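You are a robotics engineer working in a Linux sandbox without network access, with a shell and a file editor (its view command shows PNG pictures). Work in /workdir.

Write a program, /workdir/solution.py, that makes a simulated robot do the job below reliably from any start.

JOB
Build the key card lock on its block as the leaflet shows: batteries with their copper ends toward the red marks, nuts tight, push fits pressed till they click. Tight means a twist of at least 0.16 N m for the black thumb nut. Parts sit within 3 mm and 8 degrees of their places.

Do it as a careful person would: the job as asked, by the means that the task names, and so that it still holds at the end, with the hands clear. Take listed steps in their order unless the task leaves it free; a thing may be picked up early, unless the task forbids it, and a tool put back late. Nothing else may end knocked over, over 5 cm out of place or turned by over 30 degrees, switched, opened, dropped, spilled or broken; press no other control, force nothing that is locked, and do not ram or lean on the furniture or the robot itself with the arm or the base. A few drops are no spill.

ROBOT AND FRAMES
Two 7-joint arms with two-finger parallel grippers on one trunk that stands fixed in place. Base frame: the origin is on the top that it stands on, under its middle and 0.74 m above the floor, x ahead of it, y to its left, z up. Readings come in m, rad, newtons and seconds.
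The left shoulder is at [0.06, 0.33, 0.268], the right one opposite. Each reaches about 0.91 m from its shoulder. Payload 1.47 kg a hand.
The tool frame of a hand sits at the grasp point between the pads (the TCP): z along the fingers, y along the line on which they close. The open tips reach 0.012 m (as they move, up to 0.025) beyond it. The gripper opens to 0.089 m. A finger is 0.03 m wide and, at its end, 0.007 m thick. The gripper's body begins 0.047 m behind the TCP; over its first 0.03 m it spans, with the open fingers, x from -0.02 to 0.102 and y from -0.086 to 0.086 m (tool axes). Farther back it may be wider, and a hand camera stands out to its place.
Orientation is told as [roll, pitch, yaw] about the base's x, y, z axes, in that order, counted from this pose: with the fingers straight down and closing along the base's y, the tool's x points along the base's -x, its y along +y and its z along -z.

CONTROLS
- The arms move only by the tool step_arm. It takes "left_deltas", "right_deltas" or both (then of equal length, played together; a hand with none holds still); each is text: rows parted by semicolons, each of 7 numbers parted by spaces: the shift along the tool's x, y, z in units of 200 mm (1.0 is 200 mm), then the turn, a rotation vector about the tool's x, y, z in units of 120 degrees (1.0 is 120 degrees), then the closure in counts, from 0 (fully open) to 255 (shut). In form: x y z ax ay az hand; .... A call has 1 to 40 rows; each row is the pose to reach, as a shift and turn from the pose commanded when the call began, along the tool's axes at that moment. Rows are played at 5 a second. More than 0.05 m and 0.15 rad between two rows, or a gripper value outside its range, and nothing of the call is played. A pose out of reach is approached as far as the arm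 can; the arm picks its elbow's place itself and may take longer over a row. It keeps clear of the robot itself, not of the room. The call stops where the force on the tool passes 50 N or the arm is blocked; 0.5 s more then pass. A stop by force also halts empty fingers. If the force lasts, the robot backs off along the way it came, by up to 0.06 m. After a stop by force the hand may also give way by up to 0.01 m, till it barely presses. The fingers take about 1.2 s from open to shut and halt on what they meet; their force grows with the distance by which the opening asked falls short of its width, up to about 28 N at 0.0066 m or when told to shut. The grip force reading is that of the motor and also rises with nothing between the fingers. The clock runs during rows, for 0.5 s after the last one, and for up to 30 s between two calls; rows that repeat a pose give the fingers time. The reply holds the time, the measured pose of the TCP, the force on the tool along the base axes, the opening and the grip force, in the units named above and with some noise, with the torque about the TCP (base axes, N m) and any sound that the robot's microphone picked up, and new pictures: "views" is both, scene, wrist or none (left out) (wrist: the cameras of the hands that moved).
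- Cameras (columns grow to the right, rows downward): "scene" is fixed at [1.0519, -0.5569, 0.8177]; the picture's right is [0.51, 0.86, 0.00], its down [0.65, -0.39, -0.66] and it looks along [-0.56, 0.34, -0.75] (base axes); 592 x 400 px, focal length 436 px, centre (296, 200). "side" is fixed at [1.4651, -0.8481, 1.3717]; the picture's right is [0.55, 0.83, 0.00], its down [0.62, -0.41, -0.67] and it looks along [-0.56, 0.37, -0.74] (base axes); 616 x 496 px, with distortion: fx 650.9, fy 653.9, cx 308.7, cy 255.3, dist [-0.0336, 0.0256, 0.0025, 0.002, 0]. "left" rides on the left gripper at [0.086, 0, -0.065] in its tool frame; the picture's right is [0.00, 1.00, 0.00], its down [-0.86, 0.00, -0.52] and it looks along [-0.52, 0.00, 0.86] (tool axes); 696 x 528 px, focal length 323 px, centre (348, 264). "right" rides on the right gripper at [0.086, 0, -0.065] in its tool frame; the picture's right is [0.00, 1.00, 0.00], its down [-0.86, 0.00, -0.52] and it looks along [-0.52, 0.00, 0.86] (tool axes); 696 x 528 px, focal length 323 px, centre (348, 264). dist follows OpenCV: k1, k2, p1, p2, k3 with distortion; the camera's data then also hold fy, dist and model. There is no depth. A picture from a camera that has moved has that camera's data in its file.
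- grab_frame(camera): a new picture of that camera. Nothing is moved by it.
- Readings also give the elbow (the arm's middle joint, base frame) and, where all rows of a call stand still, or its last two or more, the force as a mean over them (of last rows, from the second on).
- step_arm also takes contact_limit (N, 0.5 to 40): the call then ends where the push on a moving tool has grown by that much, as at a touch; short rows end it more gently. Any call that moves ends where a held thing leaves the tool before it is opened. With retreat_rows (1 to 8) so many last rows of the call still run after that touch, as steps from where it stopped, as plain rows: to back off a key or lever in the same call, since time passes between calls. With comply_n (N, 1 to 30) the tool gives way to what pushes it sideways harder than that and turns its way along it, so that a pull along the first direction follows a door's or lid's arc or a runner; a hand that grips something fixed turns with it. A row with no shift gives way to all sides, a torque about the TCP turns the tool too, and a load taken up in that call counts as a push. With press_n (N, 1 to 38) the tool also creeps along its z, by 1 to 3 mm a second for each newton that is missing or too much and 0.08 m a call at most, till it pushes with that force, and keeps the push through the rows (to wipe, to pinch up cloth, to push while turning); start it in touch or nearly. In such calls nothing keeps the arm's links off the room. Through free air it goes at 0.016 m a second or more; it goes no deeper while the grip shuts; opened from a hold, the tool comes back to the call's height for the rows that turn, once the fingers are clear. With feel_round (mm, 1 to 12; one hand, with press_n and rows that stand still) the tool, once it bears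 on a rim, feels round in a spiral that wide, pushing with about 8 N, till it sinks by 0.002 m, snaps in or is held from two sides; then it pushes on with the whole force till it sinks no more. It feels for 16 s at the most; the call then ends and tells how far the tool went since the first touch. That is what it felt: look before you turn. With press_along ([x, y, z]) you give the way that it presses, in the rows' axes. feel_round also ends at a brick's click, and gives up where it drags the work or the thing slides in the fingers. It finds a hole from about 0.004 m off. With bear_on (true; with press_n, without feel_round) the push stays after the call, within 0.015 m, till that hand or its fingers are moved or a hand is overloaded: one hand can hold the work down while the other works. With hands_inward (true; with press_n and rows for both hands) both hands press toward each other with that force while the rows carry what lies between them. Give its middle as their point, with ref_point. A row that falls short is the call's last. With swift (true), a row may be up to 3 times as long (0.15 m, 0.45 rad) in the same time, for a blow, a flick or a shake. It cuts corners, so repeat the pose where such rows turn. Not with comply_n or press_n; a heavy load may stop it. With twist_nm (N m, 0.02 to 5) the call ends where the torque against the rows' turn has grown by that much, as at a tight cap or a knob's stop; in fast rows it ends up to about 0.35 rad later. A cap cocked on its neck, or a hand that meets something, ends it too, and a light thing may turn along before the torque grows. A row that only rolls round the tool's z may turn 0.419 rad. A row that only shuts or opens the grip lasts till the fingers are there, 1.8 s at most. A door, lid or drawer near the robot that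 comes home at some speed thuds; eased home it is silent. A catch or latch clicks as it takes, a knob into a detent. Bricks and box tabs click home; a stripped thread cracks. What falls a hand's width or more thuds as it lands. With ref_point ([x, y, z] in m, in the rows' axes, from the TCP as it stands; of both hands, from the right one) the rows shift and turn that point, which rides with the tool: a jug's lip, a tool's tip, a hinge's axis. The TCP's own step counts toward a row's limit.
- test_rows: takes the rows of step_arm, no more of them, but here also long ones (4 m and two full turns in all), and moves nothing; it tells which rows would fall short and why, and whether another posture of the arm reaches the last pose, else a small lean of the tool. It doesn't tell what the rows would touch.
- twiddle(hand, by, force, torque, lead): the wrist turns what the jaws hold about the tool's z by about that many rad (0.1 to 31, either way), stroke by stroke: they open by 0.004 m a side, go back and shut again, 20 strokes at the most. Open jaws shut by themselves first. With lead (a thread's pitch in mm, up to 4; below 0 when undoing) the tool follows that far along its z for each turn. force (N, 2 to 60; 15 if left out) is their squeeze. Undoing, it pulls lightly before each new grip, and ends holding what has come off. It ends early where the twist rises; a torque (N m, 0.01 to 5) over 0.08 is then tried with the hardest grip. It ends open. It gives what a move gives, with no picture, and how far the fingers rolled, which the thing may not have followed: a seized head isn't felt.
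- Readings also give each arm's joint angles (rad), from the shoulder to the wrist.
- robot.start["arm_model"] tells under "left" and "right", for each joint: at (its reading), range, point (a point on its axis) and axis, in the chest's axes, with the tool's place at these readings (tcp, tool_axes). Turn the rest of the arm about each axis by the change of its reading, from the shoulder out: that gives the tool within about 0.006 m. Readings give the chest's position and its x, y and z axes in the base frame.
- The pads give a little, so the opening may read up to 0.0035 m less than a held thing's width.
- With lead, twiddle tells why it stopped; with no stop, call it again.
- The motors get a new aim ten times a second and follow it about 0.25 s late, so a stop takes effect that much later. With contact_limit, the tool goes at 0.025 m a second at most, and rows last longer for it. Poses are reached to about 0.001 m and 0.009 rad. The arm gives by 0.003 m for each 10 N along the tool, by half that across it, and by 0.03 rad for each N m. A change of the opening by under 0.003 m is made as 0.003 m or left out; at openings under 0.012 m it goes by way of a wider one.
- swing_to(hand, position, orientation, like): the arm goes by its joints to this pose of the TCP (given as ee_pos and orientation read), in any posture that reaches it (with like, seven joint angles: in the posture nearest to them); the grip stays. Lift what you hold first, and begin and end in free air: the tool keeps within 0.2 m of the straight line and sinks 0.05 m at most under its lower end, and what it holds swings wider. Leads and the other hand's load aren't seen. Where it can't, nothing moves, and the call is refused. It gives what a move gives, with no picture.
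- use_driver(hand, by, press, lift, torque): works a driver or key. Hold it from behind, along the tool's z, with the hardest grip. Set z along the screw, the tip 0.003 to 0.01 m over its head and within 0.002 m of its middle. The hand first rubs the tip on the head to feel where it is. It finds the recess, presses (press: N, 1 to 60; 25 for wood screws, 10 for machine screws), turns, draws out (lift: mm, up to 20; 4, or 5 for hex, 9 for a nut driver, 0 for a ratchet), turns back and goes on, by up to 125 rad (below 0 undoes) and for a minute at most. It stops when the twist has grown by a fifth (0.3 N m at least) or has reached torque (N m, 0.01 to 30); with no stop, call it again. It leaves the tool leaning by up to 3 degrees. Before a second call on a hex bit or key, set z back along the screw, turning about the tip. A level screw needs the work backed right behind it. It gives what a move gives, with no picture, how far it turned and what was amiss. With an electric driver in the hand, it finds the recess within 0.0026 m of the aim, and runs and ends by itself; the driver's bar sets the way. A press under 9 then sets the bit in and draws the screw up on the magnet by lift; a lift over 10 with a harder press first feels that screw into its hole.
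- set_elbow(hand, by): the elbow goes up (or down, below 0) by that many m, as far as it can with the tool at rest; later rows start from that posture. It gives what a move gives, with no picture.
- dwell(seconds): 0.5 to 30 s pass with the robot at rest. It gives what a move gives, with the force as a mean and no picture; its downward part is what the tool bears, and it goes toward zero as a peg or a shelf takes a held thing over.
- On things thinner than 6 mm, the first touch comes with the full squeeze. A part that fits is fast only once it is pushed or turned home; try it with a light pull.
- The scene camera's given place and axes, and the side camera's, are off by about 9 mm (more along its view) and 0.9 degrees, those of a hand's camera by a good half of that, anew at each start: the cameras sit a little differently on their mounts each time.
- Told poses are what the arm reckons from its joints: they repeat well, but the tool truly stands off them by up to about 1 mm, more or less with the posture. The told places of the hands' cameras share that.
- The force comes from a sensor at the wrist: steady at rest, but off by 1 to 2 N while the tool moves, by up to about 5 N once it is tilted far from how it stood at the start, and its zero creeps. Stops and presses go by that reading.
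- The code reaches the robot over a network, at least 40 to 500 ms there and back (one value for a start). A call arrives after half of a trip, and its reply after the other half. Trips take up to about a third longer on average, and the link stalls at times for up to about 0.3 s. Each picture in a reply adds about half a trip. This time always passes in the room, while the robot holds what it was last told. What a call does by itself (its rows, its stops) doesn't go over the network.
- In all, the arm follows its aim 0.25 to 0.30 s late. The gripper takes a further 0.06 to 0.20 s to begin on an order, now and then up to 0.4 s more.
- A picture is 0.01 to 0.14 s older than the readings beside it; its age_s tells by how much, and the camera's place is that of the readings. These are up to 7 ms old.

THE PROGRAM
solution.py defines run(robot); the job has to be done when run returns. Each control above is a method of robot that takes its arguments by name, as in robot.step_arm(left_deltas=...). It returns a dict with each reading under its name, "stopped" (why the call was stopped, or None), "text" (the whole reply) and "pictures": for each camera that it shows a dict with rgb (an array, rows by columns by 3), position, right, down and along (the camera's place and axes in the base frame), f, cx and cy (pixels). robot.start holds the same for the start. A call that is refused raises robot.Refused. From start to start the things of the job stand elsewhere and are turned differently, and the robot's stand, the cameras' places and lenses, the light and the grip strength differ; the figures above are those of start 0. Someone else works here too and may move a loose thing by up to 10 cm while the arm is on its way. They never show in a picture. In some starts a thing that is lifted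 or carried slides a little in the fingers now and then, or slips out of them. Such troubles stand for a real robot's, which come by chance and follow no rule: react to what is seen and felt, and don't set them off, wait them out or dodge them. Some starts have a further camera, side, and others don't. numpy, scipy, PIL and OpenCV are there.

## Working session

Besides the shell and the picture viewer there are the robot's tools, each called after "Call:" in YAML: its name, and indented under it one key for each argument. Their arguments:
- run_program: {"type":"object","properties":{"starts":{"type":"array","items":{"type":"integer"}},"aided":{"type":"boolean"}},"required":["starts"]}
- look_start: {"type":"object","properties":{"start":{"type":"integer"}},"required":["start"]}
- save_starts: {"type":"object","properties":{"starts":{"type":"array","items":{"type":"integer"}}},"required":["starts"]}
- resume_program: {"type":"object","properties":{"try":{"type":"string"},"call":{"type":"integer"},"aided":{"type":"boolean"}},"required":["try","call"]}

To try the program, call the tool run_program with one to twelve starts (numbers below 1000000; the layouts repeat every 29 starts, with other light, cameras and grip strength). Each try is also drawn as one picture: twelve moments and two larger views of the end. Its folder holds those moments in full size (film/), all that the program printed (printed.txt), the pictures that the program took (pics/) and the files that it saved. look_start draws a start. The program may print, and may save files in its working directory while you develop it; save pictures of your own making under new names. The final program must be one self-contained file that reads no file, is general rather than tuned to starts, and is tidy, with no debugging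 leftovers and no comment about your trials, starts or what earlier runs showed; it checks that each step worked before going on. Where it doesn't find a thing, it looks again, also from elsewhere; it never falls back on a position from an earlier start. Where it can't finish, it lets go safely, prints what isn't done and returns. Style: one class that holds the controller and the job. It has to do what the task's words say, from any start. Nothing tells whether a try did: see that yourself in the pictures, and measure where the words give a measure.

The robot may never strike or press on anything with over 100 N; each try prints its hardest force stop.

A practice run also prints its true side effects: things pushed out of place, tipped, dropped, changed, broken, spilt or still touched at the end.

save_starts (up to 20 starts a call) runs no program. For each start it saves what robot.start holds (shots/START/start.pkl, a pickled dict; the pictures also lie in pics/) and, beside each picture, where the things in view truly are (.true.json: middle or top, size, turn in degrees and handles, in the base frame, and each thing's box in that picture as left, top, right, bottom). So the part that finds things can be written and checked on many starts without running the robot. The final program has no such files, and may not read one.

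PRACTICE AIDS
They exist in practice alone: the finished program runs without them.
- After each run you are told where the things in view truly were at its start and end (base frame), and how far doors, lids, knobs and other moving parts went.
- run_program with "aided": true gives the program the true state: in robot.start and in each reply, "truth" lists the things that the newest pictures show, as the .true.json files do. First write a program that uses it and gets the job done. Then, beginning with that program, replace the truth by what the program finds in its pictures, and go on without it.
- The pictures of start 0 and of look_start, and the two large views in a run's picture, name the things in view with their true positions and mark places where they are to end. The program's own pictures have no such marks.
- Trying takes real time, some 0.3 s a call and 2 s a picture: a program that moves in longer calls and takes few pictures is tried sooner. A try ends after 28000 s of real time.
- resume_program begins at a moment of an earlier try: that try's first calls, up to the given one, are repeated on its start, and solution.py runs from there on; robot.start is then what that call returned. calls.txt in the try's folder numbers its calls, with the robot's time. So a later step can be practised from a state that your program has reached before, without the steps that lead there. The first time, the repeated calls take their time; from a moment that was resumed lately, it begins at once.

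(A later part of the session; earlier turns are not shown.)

View /workdir/runs/004_start0/film.png

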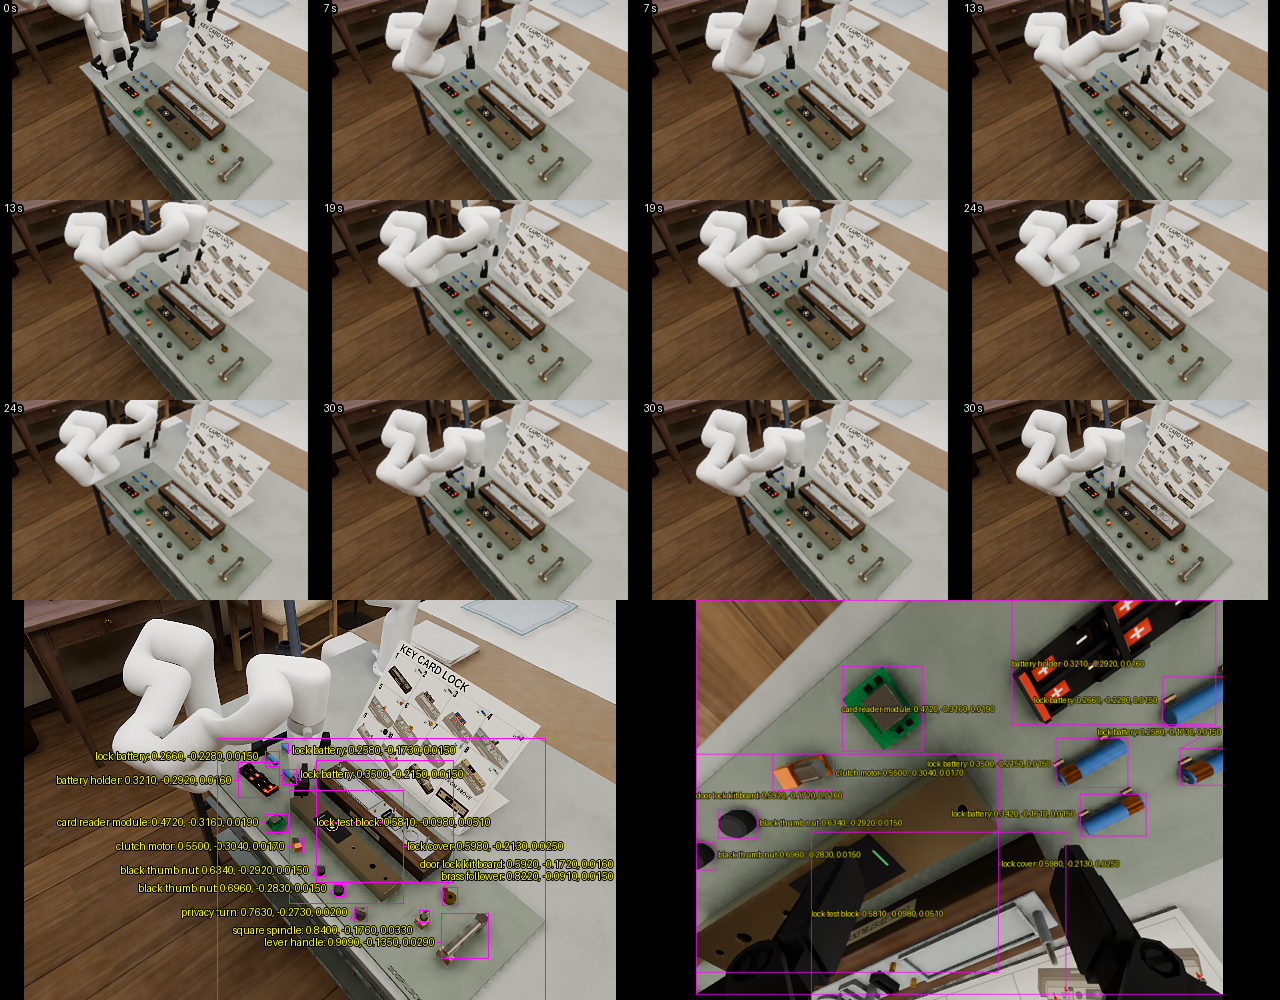

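```bash
cd /workdir; cat > dev/base0.py <<'E'
import numpy as np, pickle, cv2
from scipy.spatial.transform import Rotation as Rot
R0=np.diag([-1.,1,-1])
def rz(a): return Rot.from_euler('z',a).as_matrix()
def ry(a): return Rot.from_euler('y',a).as_matrix()
def rx(a): return Rot.from_euler('x',a).as_matrix()
def ori(o): return Rot.from_euler('xyz',o).as_matrix()@R0
def rpy(R): return Rot.from_matrix(R@R0.T).as_euler('xyz')
def rod(v): return cv2.Rodrigues(np.asarray(v,float))[0]
def rvec(R): return Rot.from_matrix(R).as_rotvec()
CAM=np.array([0.086,0,-0.065])
CAMT=np.arctan2(0.518,0.855)
class Kin:
    def __init__(s,start,h):
        m=start['arm_model'][h]; c=np.array(start['chest position'])
        s.q0=np.array(m['at']); s.lim=np.array(m['range']); s.pt=np.array(m['point'])+c
        s.ax=np.array(m['axis']); s.ax/=np.linalg.norm(s.ax,axis=1)[:,None]
        s.p=np.array(m['tcp'])+c; s.R=Rot.from_matrix(np.array(m['tool_axes']).T).as_matrix()
    def fk(s,q):
        R=np.eye(3); t=np.zeros(3); P=[];A=[]
        for i in range(7):
            P.append(R@s.pt[i]+t); A.append(R@s.ax[i])
            Ri=rod(s.ax[i]*(q[i]-s.q0[i])); t=t+R@(s.pt[i]-Ri@s.pt[i]); R=R@Ri
        return R@s.p+t,R@s.R,np.array(P),np.array(A)
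    def ik(s,p,R,q,it=60):
        q=np.array(q,float)
        for k in range(it):
            pp,RR,P,A=s.fk(q); e=np.r_[p-pp,0.3*rvec(R@RR.T)]
            J=np.vstack([np.cross(A,pp-P).T,0.3*A.T]); Ji=J.T@np.linalg.inv(J@J.T+1e-4*np.eye(6))
            g=np.zeros(7); g[2]=-0.3*q[2]; g[4]=-0.1*q[4]
            dq=Ji@e+((np.eye(7)-Ji@J)@g if k<it-8 else 0)
            q=np.clip(q+dq*min(1,0.4/(np.abs(dq).max()+1e-9)),s.lim[:,0],s.lim[:,1])
        return q,np.linalg.norm(e)
    def best(s,p,R):
        out=[]
        az=np.arctan2(p[1]-s.pt[0,1],p[0]-s.pt[0,0])*s.ax[0,2]
        for q7 in(-2,0,2):
            q,e=s.ik(p,R,[az,0.2,0,1.6,0,1.3,q7])
            out.append((e*100+abs(q[2])+abs(q[4])*0.5+0.1*abs(q[6]),e,q))
        return min(out,key=lambda o:o[0])[1:]
class B:
    def __init__(s,robot):
        s.r=robot; s.last=robot.start; s.pose={}; s.grip={}; s.kin={}
        for h in('left','right'):
            s.pose[h]=(np.array(s.last[h+'_ee_pos']),ori(s.last[h+'_orientation'])); s.grip[h]=0
            if 'arm_model' in robot.start: s.kin[h]=Kin(robot.start,h)
        s.n=0; s.shots=[]
    def meas(s,h): return np.array(s.last[h+'_ee_pos']),ori(s.last[h+'_orientation'])
    def swing(s,h,p,R):
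        e,q=s.kin[h].best(np.array(p),R)
        s.last=s.r.swing_to(hand=h,position=[float(v) for v in p],orientation=[float(v) for v in rpy(R)],like=[float(v) for v in q])
        print('swing',round(e,4),q.round(2),s.last[h+'_joint angles'],s.last['stopped'],s.meas(h)[0]-p)
        s.pose[h]=(np.array(p),R)
    def go(s,h,p,R,grip=None,step=0.04,astep=0.13,hold=0,**kw):
        p0,Ra=s.pose[h]; p=np.array(p,float)
        if grip is not None: s.grip[h]=grip
        while True:
            p0,Ra=s.pose[h]
            d=Ra.T@(p-p0); w=Rot.from_matrix(Ra.T@R).as_rotvec()
            n=max(1,int(np.ceil(max(np.linalg.norm(d)/step,np.linalg.norm(w)/astep))))
            m=min(n,36)
            rows=[np.r_[d*k/n/0.2,w*k/n/np.radians(120)] for k in range(1,m+1)]
            if m==n: rows+= [rows[-1]]*hold
            txt='; '.join(' '.join('%.6f'%v for v in r)+' %d'%s.grip[h] for r in rows)
            s.last=s.r.step_arm(**{h+'_deltas':txt},**kw)
            s.pose[h]=(p0+Ra@d*m/n,Ra@Rot.from_rotvec(w*m/n).as_matrix())
            if s.last['stopped']:
                print('STOP',s.last['stopped']); s.pose[h]=s.meas(h); break
            if m==n: break
        e=s.meas(h)[0]-p
        if 'out of reach' in s.last['text']:
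            print('short',e.round(4),s.extra(),s.last[h+'_joint angles']); s.pose[h]=s.meas(h)
        return s.last
    def extra(s):
        return [l for l in s.last['text'].split('\n') if not l.startswith(('left_','right_','chest','time_s'))]
    def shot(s,h,name):
        r=s.r.grab_frame(camera=h)
        s.shots.append(dict(name=name,pic=r['pictures'][h],pose=s.meas(h),truth=r.get('truth'),text=r['text'],q=s.last[h+'_joint angles']))
        return r
    def lookpose(s,target,yaw,tilt,dist):
        R=rz(yaw)@ry(-(tilt-CAMT))@R0
        a=R@np.array([-np.sin(CAMT),0,np.cos(CAMT)])
        return np.array(target)-a*dist-R@CAM,R
    def look(s,h,target,yaw,tilt,dist,name):
        s.go(h,*s.lookpose(target,yaw,tilt,dist),hold=2)
        return s.shot(h,name)
    def save(s):
        pickle.dump(s.shots,open('shots.pkl','wb'))
E
cat dev/base0.py > solution.py; cat >> solution.py <<'E'
def run(robot):
    b=B(robot)
    p,R=b.pose['left']
    b.go('left',p+[0,0,0.05],R)
    b.go('left',[0.3,0.42,0.39],R)
    c=np.array([0.492,0.119,0.0]); Rl=rz(np.radians(5))
    bot=np.array([0,-0.0965,0.0]); top=np.array([0,0.06,0.265])
    yaw=np.radians(95)
    def pt(u,v): return c+Rl@(bot+(top-bot)*v+[u,0,0])
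    b.swing('right',[0.49,-0.25,0.33],rz(yaw)@R0)
    b.look('right',pt(0,0.42),yaw,np.radians(55),0.33,'all')
    for j,v in enumerate((0.68,0.42,0.2)):
        for i,u in enumerate((-0.15,-0.05,0.05,0.15) if j%2==0 else (0.15,0.05,-0.05,-0.15)):
            b.look('right',pt(u,v-0.08),yaw,np.radians(50),0.175,'l%d_%d'%(j,i if j%2==0 else 3-i))
    print(b.last['text'])
    b.save()
E
python - <<'E'
import sys; sys.path.insert(0,'/workdir/dev')
from base0 import *
d=pickle.load(open('/workdir/shots/0/start.pkl','rb'))
k=Kin(d,'right')
print(k.fk([2.239, -2.019, -1.049, 2.246, -1.62, 2.327, -3.063])[:1], rpy(k.fk([2.239, -2.019, -1.049, 2.246, -1.62, 2.327, -3.063])[1]))
for y in range(-180,181,45): print(y,k.best(np.array([0.55,-0.15,0.1]),rz(np.radians(y))@R0))
print(k.fk(np.zeros(7)))
print(Kin(d,'left').fk(np.zeros(7)))
E
```

```text
(array([ 0.45267179, -0.24044206,  0.12071259]),) [0.0122598  0.08669462 1.13420993]
-180 (np.float64(4.762525133006343e-16), array([3.52028825e-01, 3.31411513e-01, 5.42909286e-06, 2.00386850e+00,
       9.40865669e-05, 8.06319069e-01, 3.52059943e-01]))
-135 (np.float64(2.696189277348129e-16), array([ 3.51919731e-01,  3.31526994e-01,  2.36121500e-05,  2.00369738e+00,
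        8.59518661e-05,  8.06374667e-01, -4.33424479e-01]))
-90 (np.float64(2.4222304474840215e-16), array([ 3.51935580e-01,  3.31706398e-01, -4.57406006e-06,  2.00343150e+00,
        9.87620895e-05,  8.06461140e-01, -1.21884229e+00]))
-45 (np.float64(3.707607775678989e-16), array([ 3.51995169e-01,  3.31844629e-01,  1.37177326e-05,  2.00322662e+00,
        9.05763388e-05,  8.06527832e-01, -2.00415789e+00]))
0 (np.float64(2.2142552854294134e-16), array([ 3.52097268e-01,  3.31860726e-01,  3.20118221e-05,  2.00320275e+00,
        8.23205200e-05,  8.06535663e-01, -2.78943094e+00]))
45 (np.float64(3.347011365203447e-16), array([ 3.52222012e-01,  3.31745262e-01, -2.79788388e-06,  2.00337387e+00,
        9.79659699e-05,  8.06480047e-01,  2.70843719e+00]))
90 (np.float64(3.0171162099914197e-16), array([3.52215599e-01, 3.31565861e-01, 1.54058465e-05, 2.00363975e+00,
       8.96576264e-05, 8.06393571e-01, 1.92305556e+00]))
135 (np.float64(3.7057599739850755e-16), array([ 3.52171369e-01,  3.31427614e-01, -1.91838367e-05,  2.00384463e+00,
        1.05186866e-04,  8.06326900e-01,  1.13756970e+00]))
180 (np.float64(3.8252804693261754e-16), array([3.52028825e-01, 3.31411513e-01, 5.42909286e-06, 2.00386850e+00,
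       9.40865669e-05, 8.06319069e-01, 3.52059943e-01]))
(array([-0.04098162, -0.3299154 ,  1.15029875]), array([[-9.99999998e-01, -5.93774319e-05, -6.40424740e-06],
       [ 5.93773005e-05, -9.99999998e-01,  2.05221233e-05],
       [-6.40546594e-06,  2.05217430e-05,  1.00000000e+00]]), array([[ 0.0601    , -0.33      ,  0.268     ],
       [ 0.0601    , -0.33      ,  0.268     ],
       [ 0.0600944 , -0.33000284,  0.56104585],
       [ 0.11260538, -0.32998225,  0.5609674 ],
       [ 0.03508482, -0.32993321,  0.90349112],
       [ 0.03508482, -0.32993321,  0.90349112],
       [-0.04091588, -0.32996828,  1.00049871]]), array([[ 0.00000000e+00,  0.00000000e+00,  1.00000000e+00],
       [-8.69228025e-05,  9.99999996e-01,  0.00000000e+00],
       [ 5.37128862e-05,  4.15050795e-05,  9.99999998e-01],
       [ 1.39110365e-05,  1.00000000e+00, -2.41765212e-05],
       [-4.22987741e-06,  4.96157389e-05,  9.99999999e-01],
       [ 2.95985414e-06,  9.99999997e-01, -8.35146575e-05],
       [-6.45425058e-06,  2.04671263e-05,  1.00000000e+00]]))
(array([-0.04100936,  0.3300983 ,  1.15034698]), array([[-9.99999992e-01, -8.83987845e-05,  9.39013960e-05],
       [ 8.84032176e-05, -9.99999995e-01,  4.72063546e-05],
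       [ 9.38972226e-05,  4.72146554e-05,  9.99999994e-01]]), array([[ 0.0601    ,  0.33      ,  0.268     ],
       [ 0.0601    ,  0.33      ,  0.268     ],
       [ 0.06010331,  0.32994193,  0.56106738],
       [ 0.11258503,  0.3300342 ,  0.56106672],
       [ 0.03511395,  0.33004012,  0.90354313],
       [ 0.03511395,  0.33004012,  0.90354313],
       [-0.04095382,  0.33006138,  1.00054686]]), array([[ 0.00000000e+00,  0.00000000e+00, -1.00000000e+00],
       [ 3.20259176e-05,  9.99999999e-01,  0.00000000e+00],
       [-4.13730296e-05, -1.24489260e-05, -9.99999999e-01],
       [ 4.11339473e-05,  9.99999998e-01, -4.94290724e-05],
       [-5.81138276e-05, -1.13625727e-04, -9.99999992e-01],
       [-2.27316146e-05,  9.99999998e-01, -5.18442155e-05],
       [-9.37212534e-05, -4.55863758e-05, -9.99999995e-01]]))
```

Call:
run_program:
  starts: [0]
  aided: true

```text
start 0: the program ran to its end; ended at 32 s after 29 calls; force stops 0; side effects: none; picture: runs/005_start0/film.png
truly, at the start (base frame, m): lock test block middle [0.581, -0.098, 0.051], turned 8.0 degrees; brass follower middle [0.822, -0.091, 0.015], turned -12.0 degrees; square spindle middle [0.84, -0.176, 0.033], turned 8.0 degrees; lock cover middle [0.598, -0.213, 0.025], turned 8.0 degrees; battery holder middle [0.321, -0.292, 0.016], turned 12.0 degrees; lock battery middle [0.258, -0.173, 0.015], turned 8.0 degrees; lock battery middle [0.342, -0.161, 0.015], turned -172.0 degrees; lock battery middle [0.266, -0.228, 0.015], turned -172.0 degrees; lock battery middle [0.35, -0.215, 0.015], turned 8.0 degrees; card reader module middle [0.472, -0.316, 0.019], turned 8.0 degrees; clutch motor middle [0.55, -0.304, 0.017], turned 78.0 degrees; black thumb nut middle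 [0.634, -0.292, 0.015], turned 8.0 degrees; black thumb nut middle [0.696, -0.283, 0.015], turned 8.0 degrees; lever handle middle [0.909, -0.135, 0.029], turned 8.0 degrees; privacy turn middle [0.763, -0.273, 0.02], turned 38.0 degrees; door lock leaflet middle [0.492, 0.119, 0.133], turned 5.0 degrees
truly, at the end (base frame, m): lock test block middle [0.581, -0.098, 0.051], turned 8.0 degrees; brass follower middle [0.822, -0.091, 0.015], turned -12.0 degrees; square spindle middle [0.84, -0.176, 0.033], turned 8.0 degrees; lock cover middle [0.598, -0.213, 0.025], turned 8.0 degrees; battery holder middle [0.321, -0.292, 0.016], turned 12.0 degrees; lock battery middle [0.258, -0.173, 0.015], turned 8.0 degrees; lock battery middle [0.342, -0.161, 0.015], turned -172.0 degrees; lock battery middle [0.266, -0.228, 0.015], turned -172.0 degrees; lock battery middle [0.35, -0.215, 0.015], turned 8.0 degrees; card reader module middle [0.472, -0.316, 0.019], turned 8.0 degrees; clutch motor middle [0.55, -0.304, 0.017], turned 78.0 degrees; black thumb nut middle [0.634, -0.292, 0.015], turned 8.0 degrees; black thumb nut middle [0.696, -0.283, 0.015], turned 8.0 degrees; lever handle middle [0.909, -0.135, 0.029], turned 8.0 degrees; privacy turn middle [0.763, -0.273, 0.02], turned 38.0 degrees; door lock leaflet middle [0.492, 0.119, 0.133], turned 5.0 degrees
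swing 0.0 [ 0.18 -0.14  0.    1.9   0.    1.38  1.67] [0.26, -0.145, -0.072, 1.906, -0.009, 1.377, 1.676] None [0.e+00 2.e-04 1.e-04]
time_s: 32.1
left_ee_pos: [0.2997, 0.42, 0.3899]
left_orientation: [0.0, -0.002, 0.0]
left_force: [0.0, -0.2, -0.7]
left_mean force: [-0.05, -0.14, -0.63]
left_moment: [0.03, 0.01, 0.02]
left_gripper_width: 0.0888
left_grip_force: 0.0
left_joint angles: [0.71, -0.946, -0.524, 2.147, -0.436, 1.843, -2.883]
left_elbow: [-0.083, 0.4872, 0.4759]
right_ee_pos: [0.6509, 0.0227, 0.11]
right_orientation: [-0.002, -0.327, 1.658]
right_force: [-0.1, 0.2, 0.3]
right_mean force: [0.33, 0.28, 0.15]
right_moment: [-0.01, 0.0, -0.01]
right_gripper_width: 0.0888
right_grip_force: 0.1
right_joint angles: [0.332, 0.798, 0.182, 1.29, 0.213, 0.953, 1.82]
right_elbow: [0.2889, -0.2409, 0.4361]
right joints allow a turn about the tool's z of: [1.396, -5.411]
chest position: [0.0001, -0.0, 0.268]
chest axes: [[1.0, 0.0, 0.0], [0.0, 1.0, 0.0], [0.0, 0.0, 1.0]]
```

```bash
cd /workdir; python - <<'E'
import pickle,cv2,numpy as np
S=pickle.load(open('runs/005_start0/shots.pkl','rb'))
d={s['name']:cv2.rotate(s['pic']['rgb'][:,:,::-1],cv2.ROTATE_180) for s in S}
cv2.imwrite('tmp/a.png',cv2.resize(d['all'],None,fx=2,fy=2,interpolation=cv2.INTER_CUBIC))
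for j in range(3):
    cv2.imwrite(f'tmp/l{j}.png',np.vstack([np.hstack([d[f'l{j}_{i}'] for i in r]) for r in((0,1),(2,3))]))
E
```

```text
(no output)
```

View /workdir/tmp/a.png

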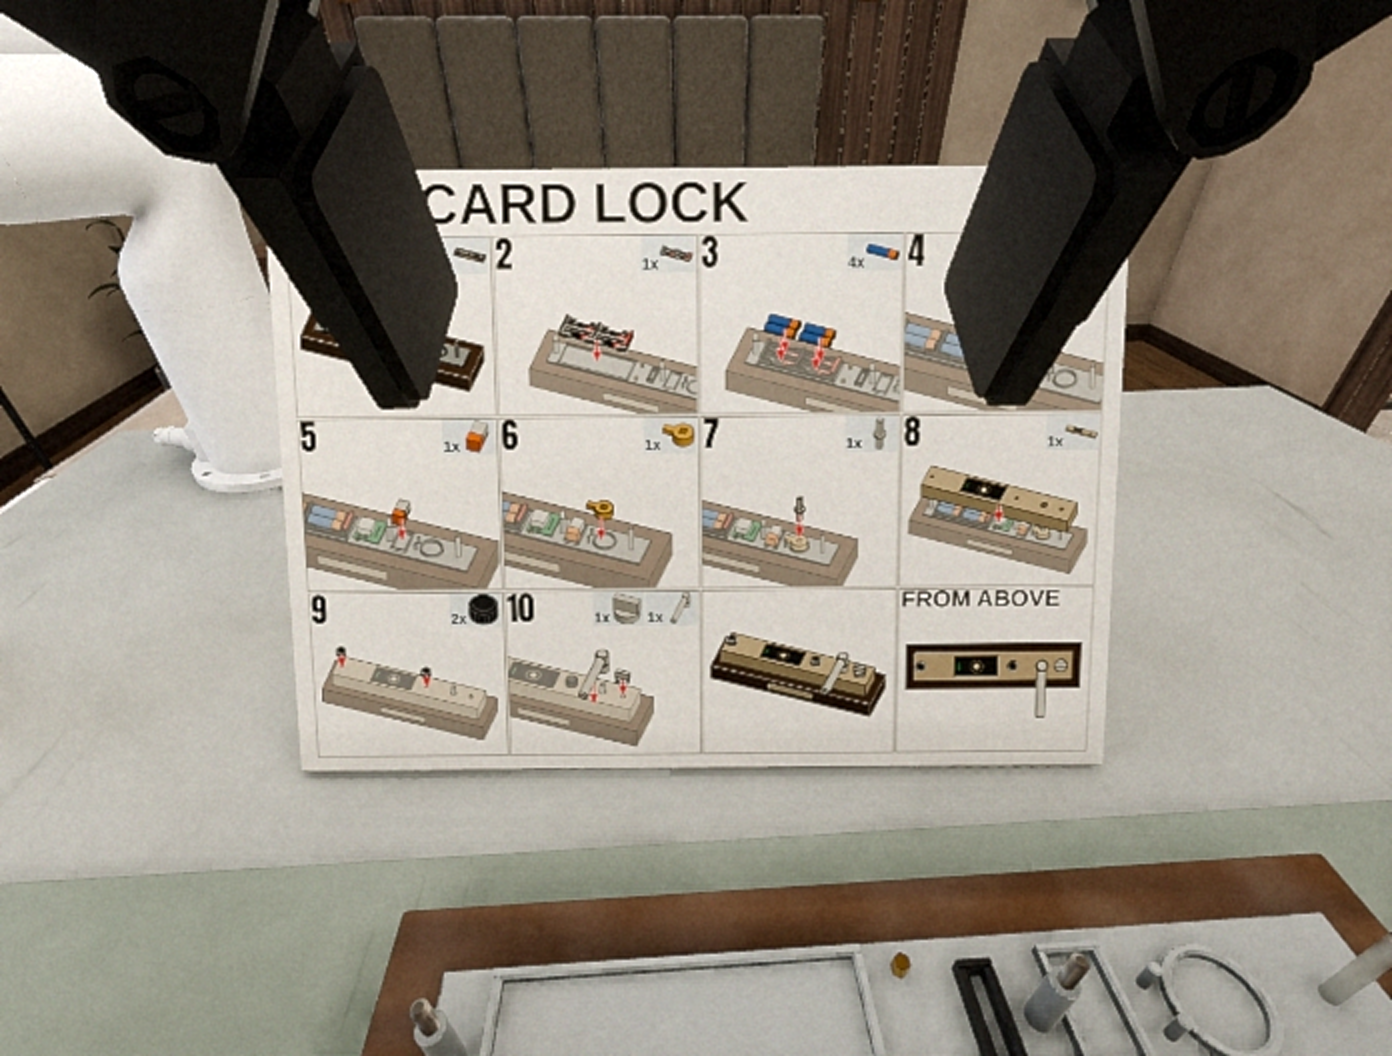

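View /workdir/tmp/l1.png

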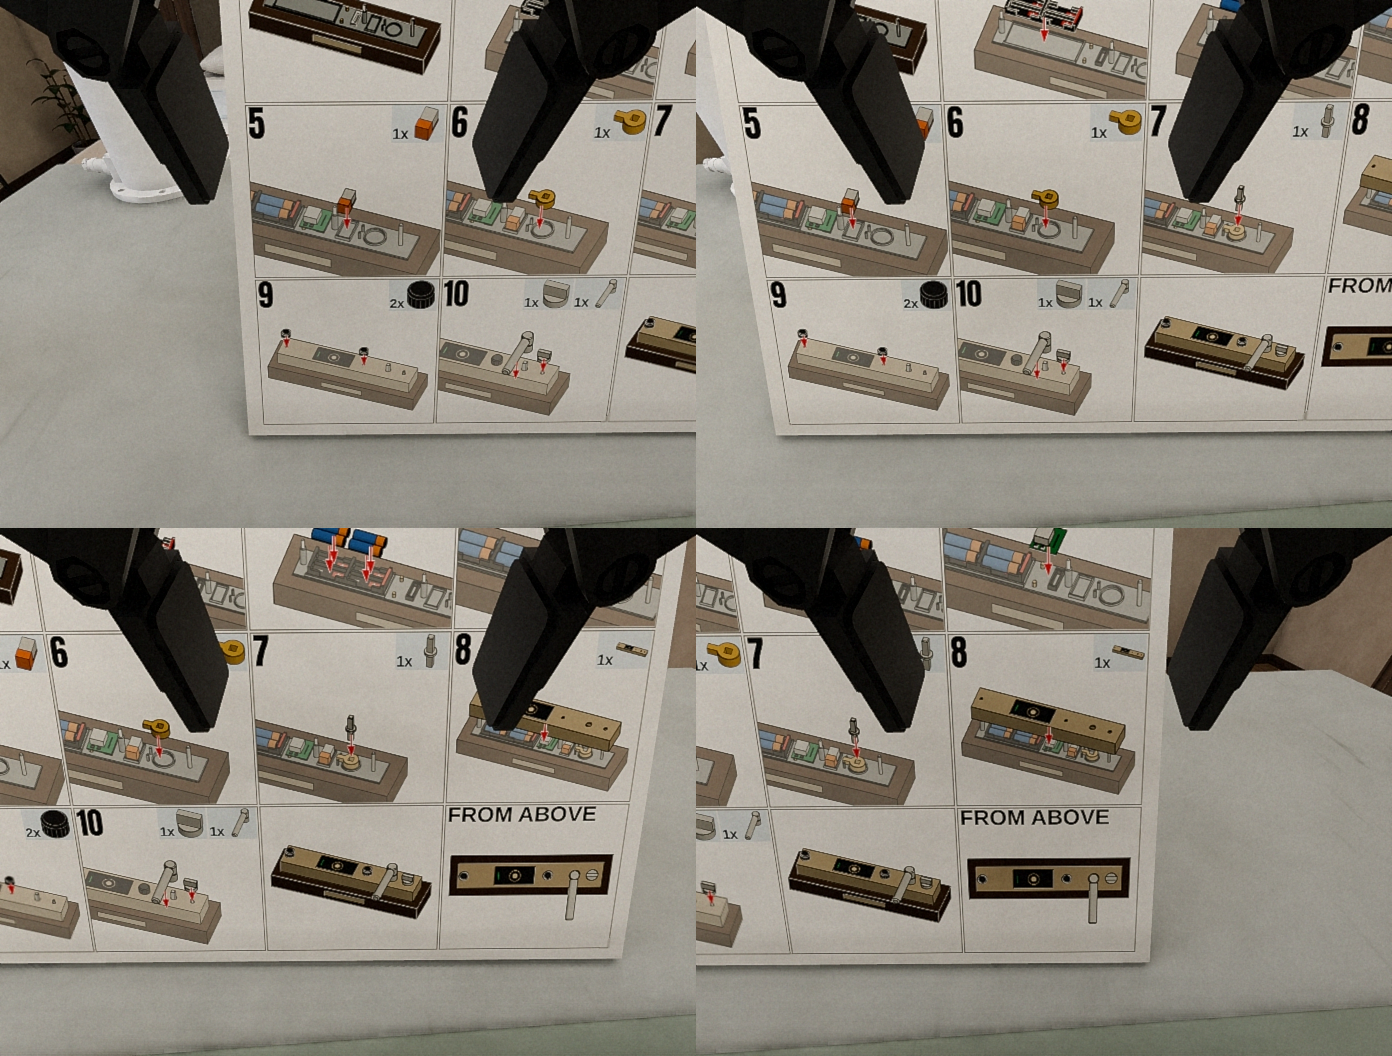

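```bash
cd /workdir; python - <<'E'
import pickle,cv2,numpy as np
S={s['name']:s for s in pickle.load(open('runs/005_start0/shots.pkl','rb'))}
def P(p):
    R=np.array([p['right'],p['down'],p['along']]);K=np.array([[p['f'],0,p['cx']],[0,p['f'],p['cy']],[0,0,1]])
    return K@np.c_[R,-R@p['position']]
sift=cv2.SIFT_create()
X=[]
for a,b in(('l1_0','l1_1'),('l1_2','l1_3'),('l0_1','l0_2')):
    ka,da=sift.detectAndCompute(S[a]['pic']['rgb'],None);kb,db=sift.detectAndCompute(S[b]['pic']['rgb'],None)
    m=[x for x,y in cv2.BFMatcher().knnMatch(da,db,k=2) if x.distance<0.6*y.distance]
    u=np.array([ka[x.queryIdx].pt for x in m]);v=np.array([kb[x.trainIdx].pt for x in m])
    k=(np.abs(u[:,1]-v[:,1])<4)&(np.abs(u[:,0]-v[:,0])>60)
    x=cv2.triangulatePoints(P(S[a]['pic']),P(S[b]['pic']),u[k].T,v[k].T);X.append((x[:3]/x[3]).T)
X=np.vstack(X)-[0.492,0.119,0]
c,s=np.cos(np.radians(5)),np.sin(np.radians(5))
X=X@np.array([[c,-s,0],[s,c,0],[0,0,1]])
k=np.ones(len(X),bool)
for i in range(6):
    A=np.c_[np.ones(len(X)),X[:,0],X[:,2]];w=np.linalg.lstsq(A[k],X[k,1],rcond=None)[0];r=X[:,1]-A@w;k=np.abs(r)<max(0.002,2*np.median(np.abs(r)))
print(w,k.sum(),X[k].min(0),X[k].max(0))
E
```

```text
[-0.0970025   0.00085088  0.58122931] 692 [-0.19879604 -0.09019745  0.01469054] [0.20266563 0.05354034 0.25769998]
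```

```bash
cd /workdir; cat dev/base0.py > solution.py; cat >> solution.py <<'E'
def run(robot):
    b=B(robot); H='right'; D=np.radians
    p,R=b.pose['left']
    b.go('left',p+[0,0,0.05],R)
    b.go('left',[0.3,0.42,0.39],R)
    c=np.array([0.492,0.119,0.0]); Rl=rz(D(5))
    def pt(u,z): return c+Rl@[u,-0.097+0.581*z,z]
    b.swing(H,[0.49,-0.25,0.33],rz(D(95))@R0)
    b.look(H,pt(-0.05,0.19),D(95),D(60),0.2,'L')
    for n,u,z in(('2',-0.05,0.19),('3',0.05,0.19),('4',0.15,0.19),('7',0.05,0.11),('6',-0.05,0.11),('5',-0.15,0.11)):
        b.look(H,pt(u,z-0.01),D(95),D(60),0.122,'L'+n)
    b.go(H,[0.5,-0.2,0.25],rz(D(98))@R0)
    Rb=rz(D(8)); cb=np.array([0.581,-0.098,0])
    T=[('bat',(-0.245,-0.03,0.015),0.045),('bat2',(-0.33,-0.085,0.015),0.045),('hold',(-0.284,-0.156,0.016),0.05),('read',(-0.138,-0.201,0.02),0.05),('mot',(-0.059,-0.2,0.017),0.045),
       ('nut',(0.026,-0.2,0.015),0.045),('turn',(0.156,-0.199,0.02),0.05),('spin',(0.246,-0.114,0.03),0.08),('lev',(0.32,-0.082,0.035),0.075),('fol',(0.24,-0.027,0.015),0.075),
       ('b3',(0.13,0,0.05),0.115),('b2',(0.04,0,0.05),0.115),('b1',(-0.04,0,0.05),0.115),('b0',(-0.13,0,0.05),0.115),('c0',(-0.1,-0.117,0.042),0.11),('c1',(0.1,-0.117,0.042),0.11)]
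    k=b.kin[H]
    for yaw,tilt in((90,0),(90,31),(90,60),(180,31),(180,0),(270,31),(340,31),(340,60)):
        Y=D(yaw+8); R=rz(Y)@ry(-(D(tilt)-CAMT))@R0
        p,Rc=b.pose[H]; b.go(H,[p[0],p[1],0.2],Rc); b.go(H,[0.5,-0.25,0.2],Rc); b.go(H,[0.5,-0.25,0.2],R)
        for name,t,zt in T:
            t=cb+Rb@t
            if tilt!=31: zt+=0.012
            a=R@np.array([-np.sin(CAMT),0,np.cos(CAMT)])
            dist=(zt+(R@CAM)[2]-t[2])/-a[2]
            if tilt==60: dist=max(dist,0.16)
            pp=t-a*dist-R@CAM
            if tilt==60 and name in('bat','fol','b0','b1','b2','b3','c0','c1'): 
                if pp[2]<0.115: pp=pp-a*(0.115-pp[2])/-a[2]
            e,q=k.best(pp,R)
            if e>1e-3 or q[3]<0.35: print('skip',name,yaw,tilt); continue
            p=b.pose[H][0]; z=max(p[2],pp[2],0.125)
            b.go(H,[p[0],p[1],z],R); b.go(H,[pp[0],pp[1],z],R); b.go(H,pp,R,hold=2)
            b.shot(H,'%s_%d_%d'%(name,yaw,tilt))
    b.save()
E
```

```text
(no output)
```

Call:
run_program:
  starts: [0]
  aided: true

```text
start 0: the program ran to its end; ended at 460 s after 442 calls; force stops 0; side effects: none; picture: runs/006_start0/film.png
truly, at the start (base frame, m): lock test block middle [0.581, -0.098, 0.051], turned 8.0 degrees; brass follower middle [0.822, -0.091, 0.015], turned -12.0 degrees; square spindle middle [0.84, -0.176, 0.033], turned 8.0 degrees; lock cover middle [0.598, -0.213, 0.025], turned 8.0 degrees; battery holder middle [0.321, -0.292, 0.016], turned 12.0 degrees; lock battery middle [0.258, -0.173, 0.015], turned 8.0 degrees; lock battery middle [0.342, -0.161, 0.015], turned -172.0 degrees; lock battery middle [0.266, -0.228, 0.015], turned -172.0 degrees; lock battery middle [0.35, -0.215, 0.015], turned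 8.0 degrees; card reader module middle [0.472, -0.316, 0.019], turned 8.0 degrees; clutch motor middle [0.55, -0.304, 0.017], turned 78.0 degrees; black thumb nut middle [0.634, -0.292, 0.015], turned 8.0 degrees; black thumb nut middle [0.696, -0.283, 0.015], turned 8.0 degrees; lever handle middle [0.909, -0.135, 0.029], turned 8.0 degrees; privacy turn middle [0.763, -0.273, 0.02], turned 38.0 degrees; door lock leaflet middle [0.492, 0.119, 0.133], turned 5.0 degrees
truly, at the end (base frame, m): lock test block middle [0.581, -0.098, 0.051], turned 8.0 degrees; brass follower middle [0.822, -0.091, 0.015], turned -12.0 degrees; square spindle middle [0.84, -0.176, 0.033], turned 8.0 degrees; lock cover middle [0.598, -0.213, 0.025], turned 8.0 degrees; battery holder middle [0.321, -0.292, 0.016], turned 12.0 degrees; lock battery middle [0.258, -0.173, 0.015], turned 8.0 degrees; lock battery middle [0.342, -0.161, 0.015], turned -172.0 degrees; lock battery middle [0.266, -0.228, 0.015], turned -172.0 degrees; lock battery middle [0.35, -0.215, 0.015], turned 8.0 degrees; card reader module middle [0.472, -0.316, 0.019], turned 8.0 degrees; clutch motor middle [0.55, -0.304, 0.017], turned 78.0 degrees; black thumb nut middle [0.634, -0.292, 0.015], turned 8.0 degrees; black thumb nut middle [0.696, -0.283, 0.015], turned 8.0 degrees; lever handle middle [0.909, -0.135, 0.029], turned 8.0 degrees; privacy turn middle [0.763, -0.273, 0.02], turned 38.0 degrees; door lock kit board middle [0.592, -0.172, 0.016], turned 8.0 degrees
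swing 0.0 [ 0.18 -0.14  0.    1.9   0.    1.38  1.67] [0.222, -0.143, -0.033, 1.904, -0.009, 1.379, 1.676] None [4.e-04 3.e-04 1.e-04]
skip spin 90 0
skip lev 90 0
skip fol 90 0
skip b3 90 0
skip spin 90 31
skip lev 90 31
skip fol 90 31
skip turn 90 60
skip spin 90 60
skip lev 90 60
skip fol 90 60
skip bat2 180 31
skip spin 180 31
skip lev 180 31
skip fol 180 31
skip bat 180 0
skip bat2 180 0
skip hold 180 0
skip spin 270 31
skip lev 270 31
skip fol 270 31
skip turn 340 31
skip spin 340 31
skip lev 340 31
skip fol 340 31
short [-0.0013 -0.0061  0.0022] ['right hand out of reach, approached as far as the arm can: row 6 (row 6: joint 1 at its end (1 is at the shoulder); short by 0.007 m and 0.0 rad)', "right joints allow a turn about the tool's z of: [5.236, -0.698]"] [3.077, -1.386, -1.583, 0.754, -1.424, 1.7, -2.238]
short [-0.001  -0.001  -0.0089] ['right hand out of reach, approached as far as the arm can: row 1 (row 1: joint 1 at its end (1 is at the shoulder); short by 0.009 m and 0.0 rad)', "right joints allow a turn about the tool's z of: [5.236, -0.698]"] [3.06, -1.403, -1.588, 0.796, -1.433, 1.669, -2.213]
skip bat2 340 60
skip hold 340 60
skip lev 340 60
```

```bash
cd /workdir; cat > dev/mos.py <<'E'
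import pickle,cv2,numpy as np,sys
def mosaic(S,names,out,half=(130,100),z=1.75,cols=3,c=(348,264),rot=True):
    ims=[]
    for n in names:
        if n not in S: continue
        im=S[n]['pic']['rgb'][c[1]-half[1]:c[1]+half[1],c[0]-half[0]:c[0]+half[0],::-1]
        if rot: im=cv2.rotate(im,cv2.ROTATE_180)
        im=cv2.resize(im,None,fx=z,fy=z,interpolation=cv2.INTER_CUBIC)
        im=(255*(im/255.)**0.75).astype(np.uint8)
        cv2.putText(im,n,(4,16),0,0.55,(0,255,255),1);ims.append(im)
    while len(ims)%cols: ims.append(ims[0]*0)
    cv2.imwrite(out,np.vstack([np.hstack(ims[i:i+cols]) for i in range(0,len(ims),cols)]))
def load(r): return {s['name']:s for s in pickle.load(open(r+'/shots.pkl','rb'))}
E
python - <<'E'
import sys; sys.path.insert(0,'dev')
from mos import *
S=load('runs/006_start0')
mosaic(S,['L2','L3','L4','L5','L6','L7'],'tmp/a.png',half=(120,90),z=2,c=(348,270))
E
```

```text
(no output)
```

View /workdir/tmp/a.png

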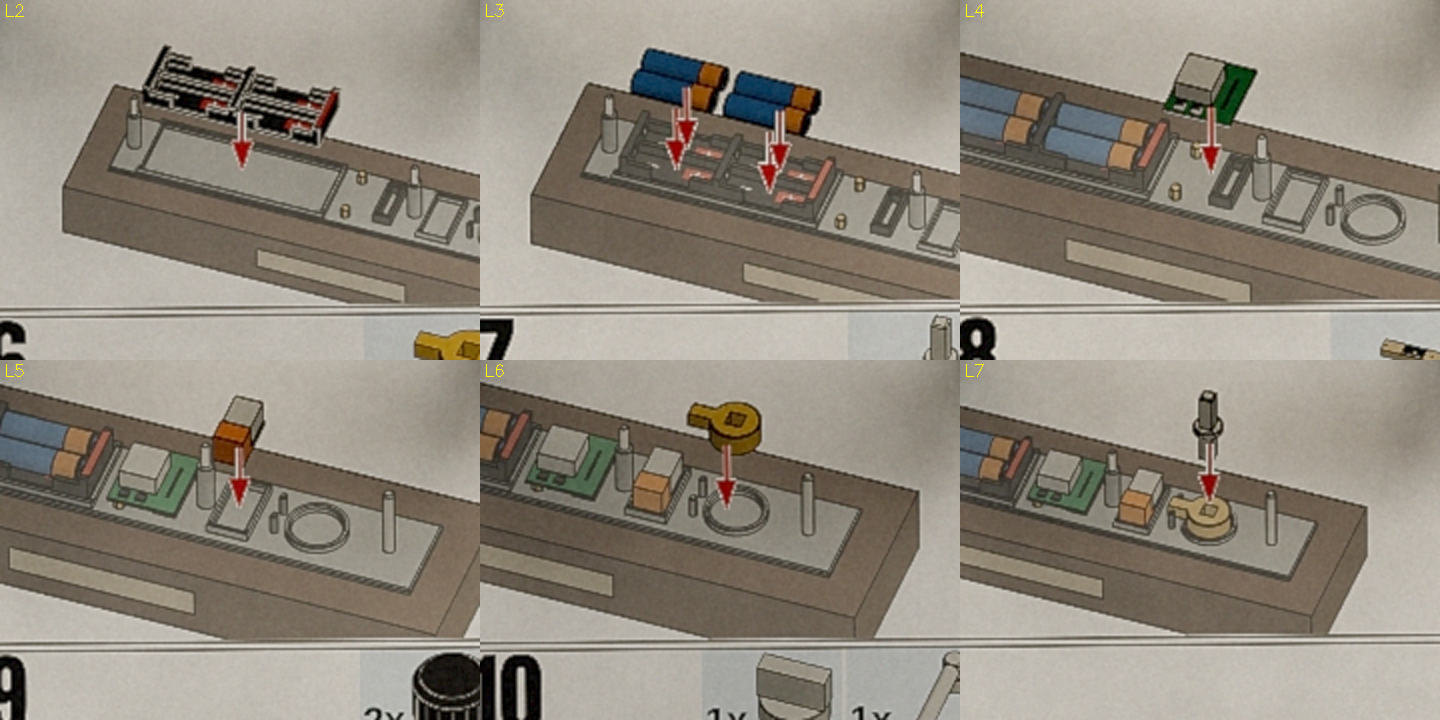

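```bash
cd /workdir; python - <<'E'
import sys; sys.path.insert(0,'dev')
from mos import *
S=load('runs/006_start0')
mosaic(S,['b0_90_0','b1_90_0','b2_90_0','b2_180_31','b3_180_0','b2_90_60'],'tmp/a.png',half=(170,130),z=1.5,c=(348,264))
mosaic(S,['hold_90_0','hold_90_31','hold_90_60','hold_180_31','bat_90_60','bat_340_31'],'tmp/b.png',half=(200,140),z=1.3,c=(348,254))
E
```

```text
(no output)
```

View /workdir/tmp/a.png

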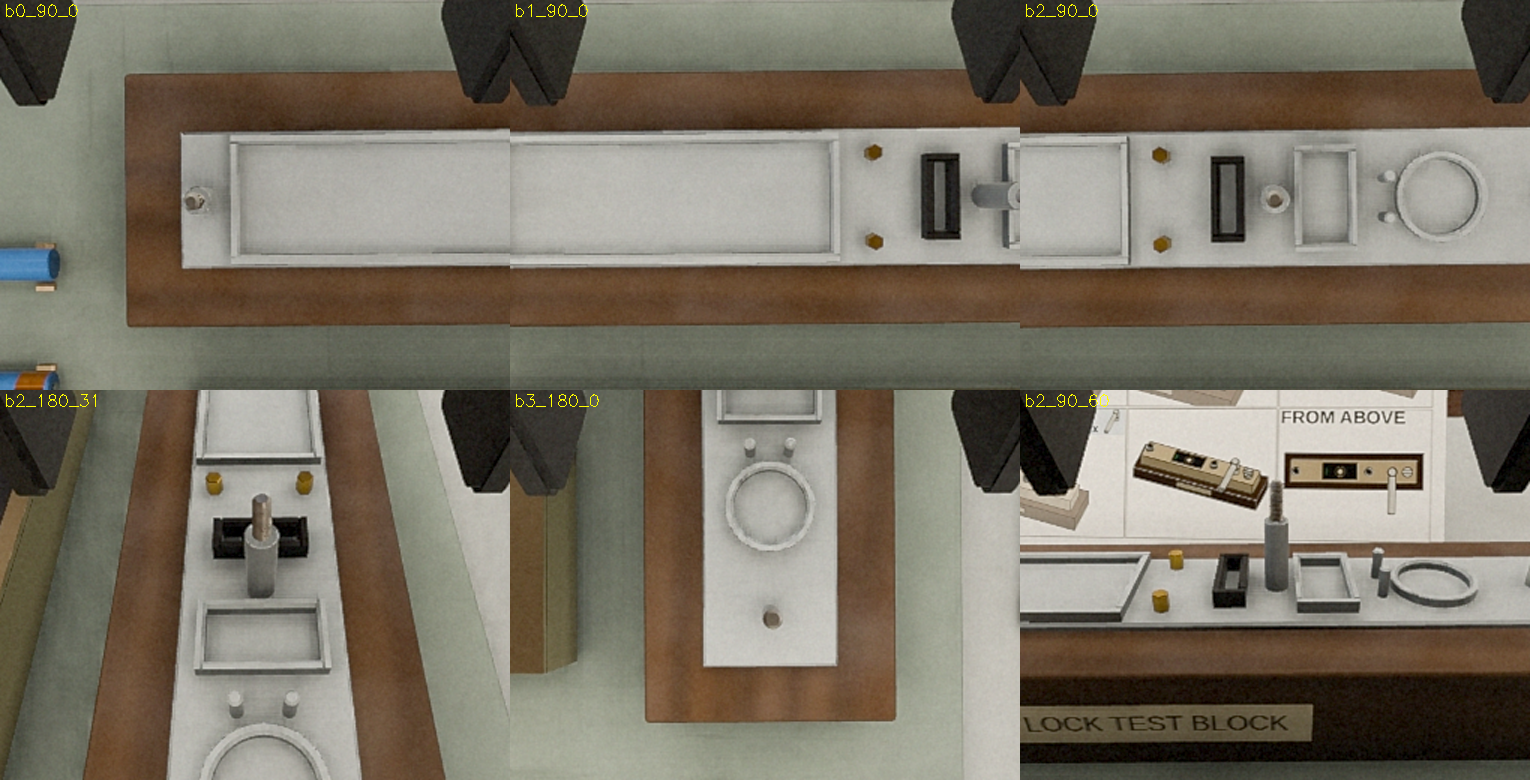

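View /workdir/tmp/b.png

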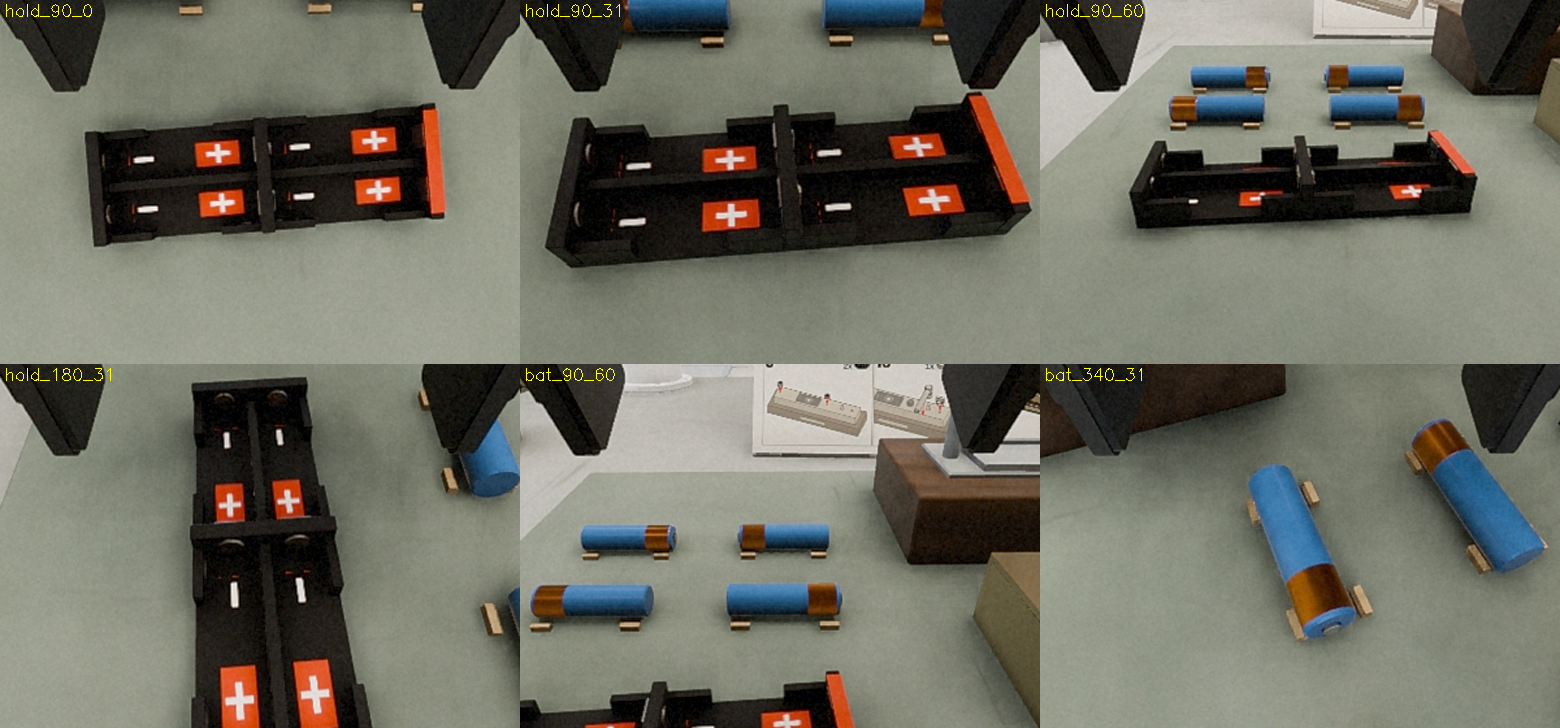

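```bash
cd /workdir; python - <<'E'
import sys; sys.path.insert(0,'dev')
from mos import *
S=load('runs/006_start0')
mosaic(S,[f'{p}_{v}' for p in('read','mot') for v in('90_0','90_60','180_31','340_60')]+['nut_90_0','nut_90_60','turn_90_0','turn_340_60'],'tmp/a.png',half=(80,66),z=2.3,c=(348,264),cols=4)
mosaic(S,['fol_180_0','fol_340_60','spin_180_0','spin_340_60','lev_180_0','c1_340_60'],'tmp/b.png',half=(170,110),z=1.5,c=(348,264))
E
```

```text
(no output)
```

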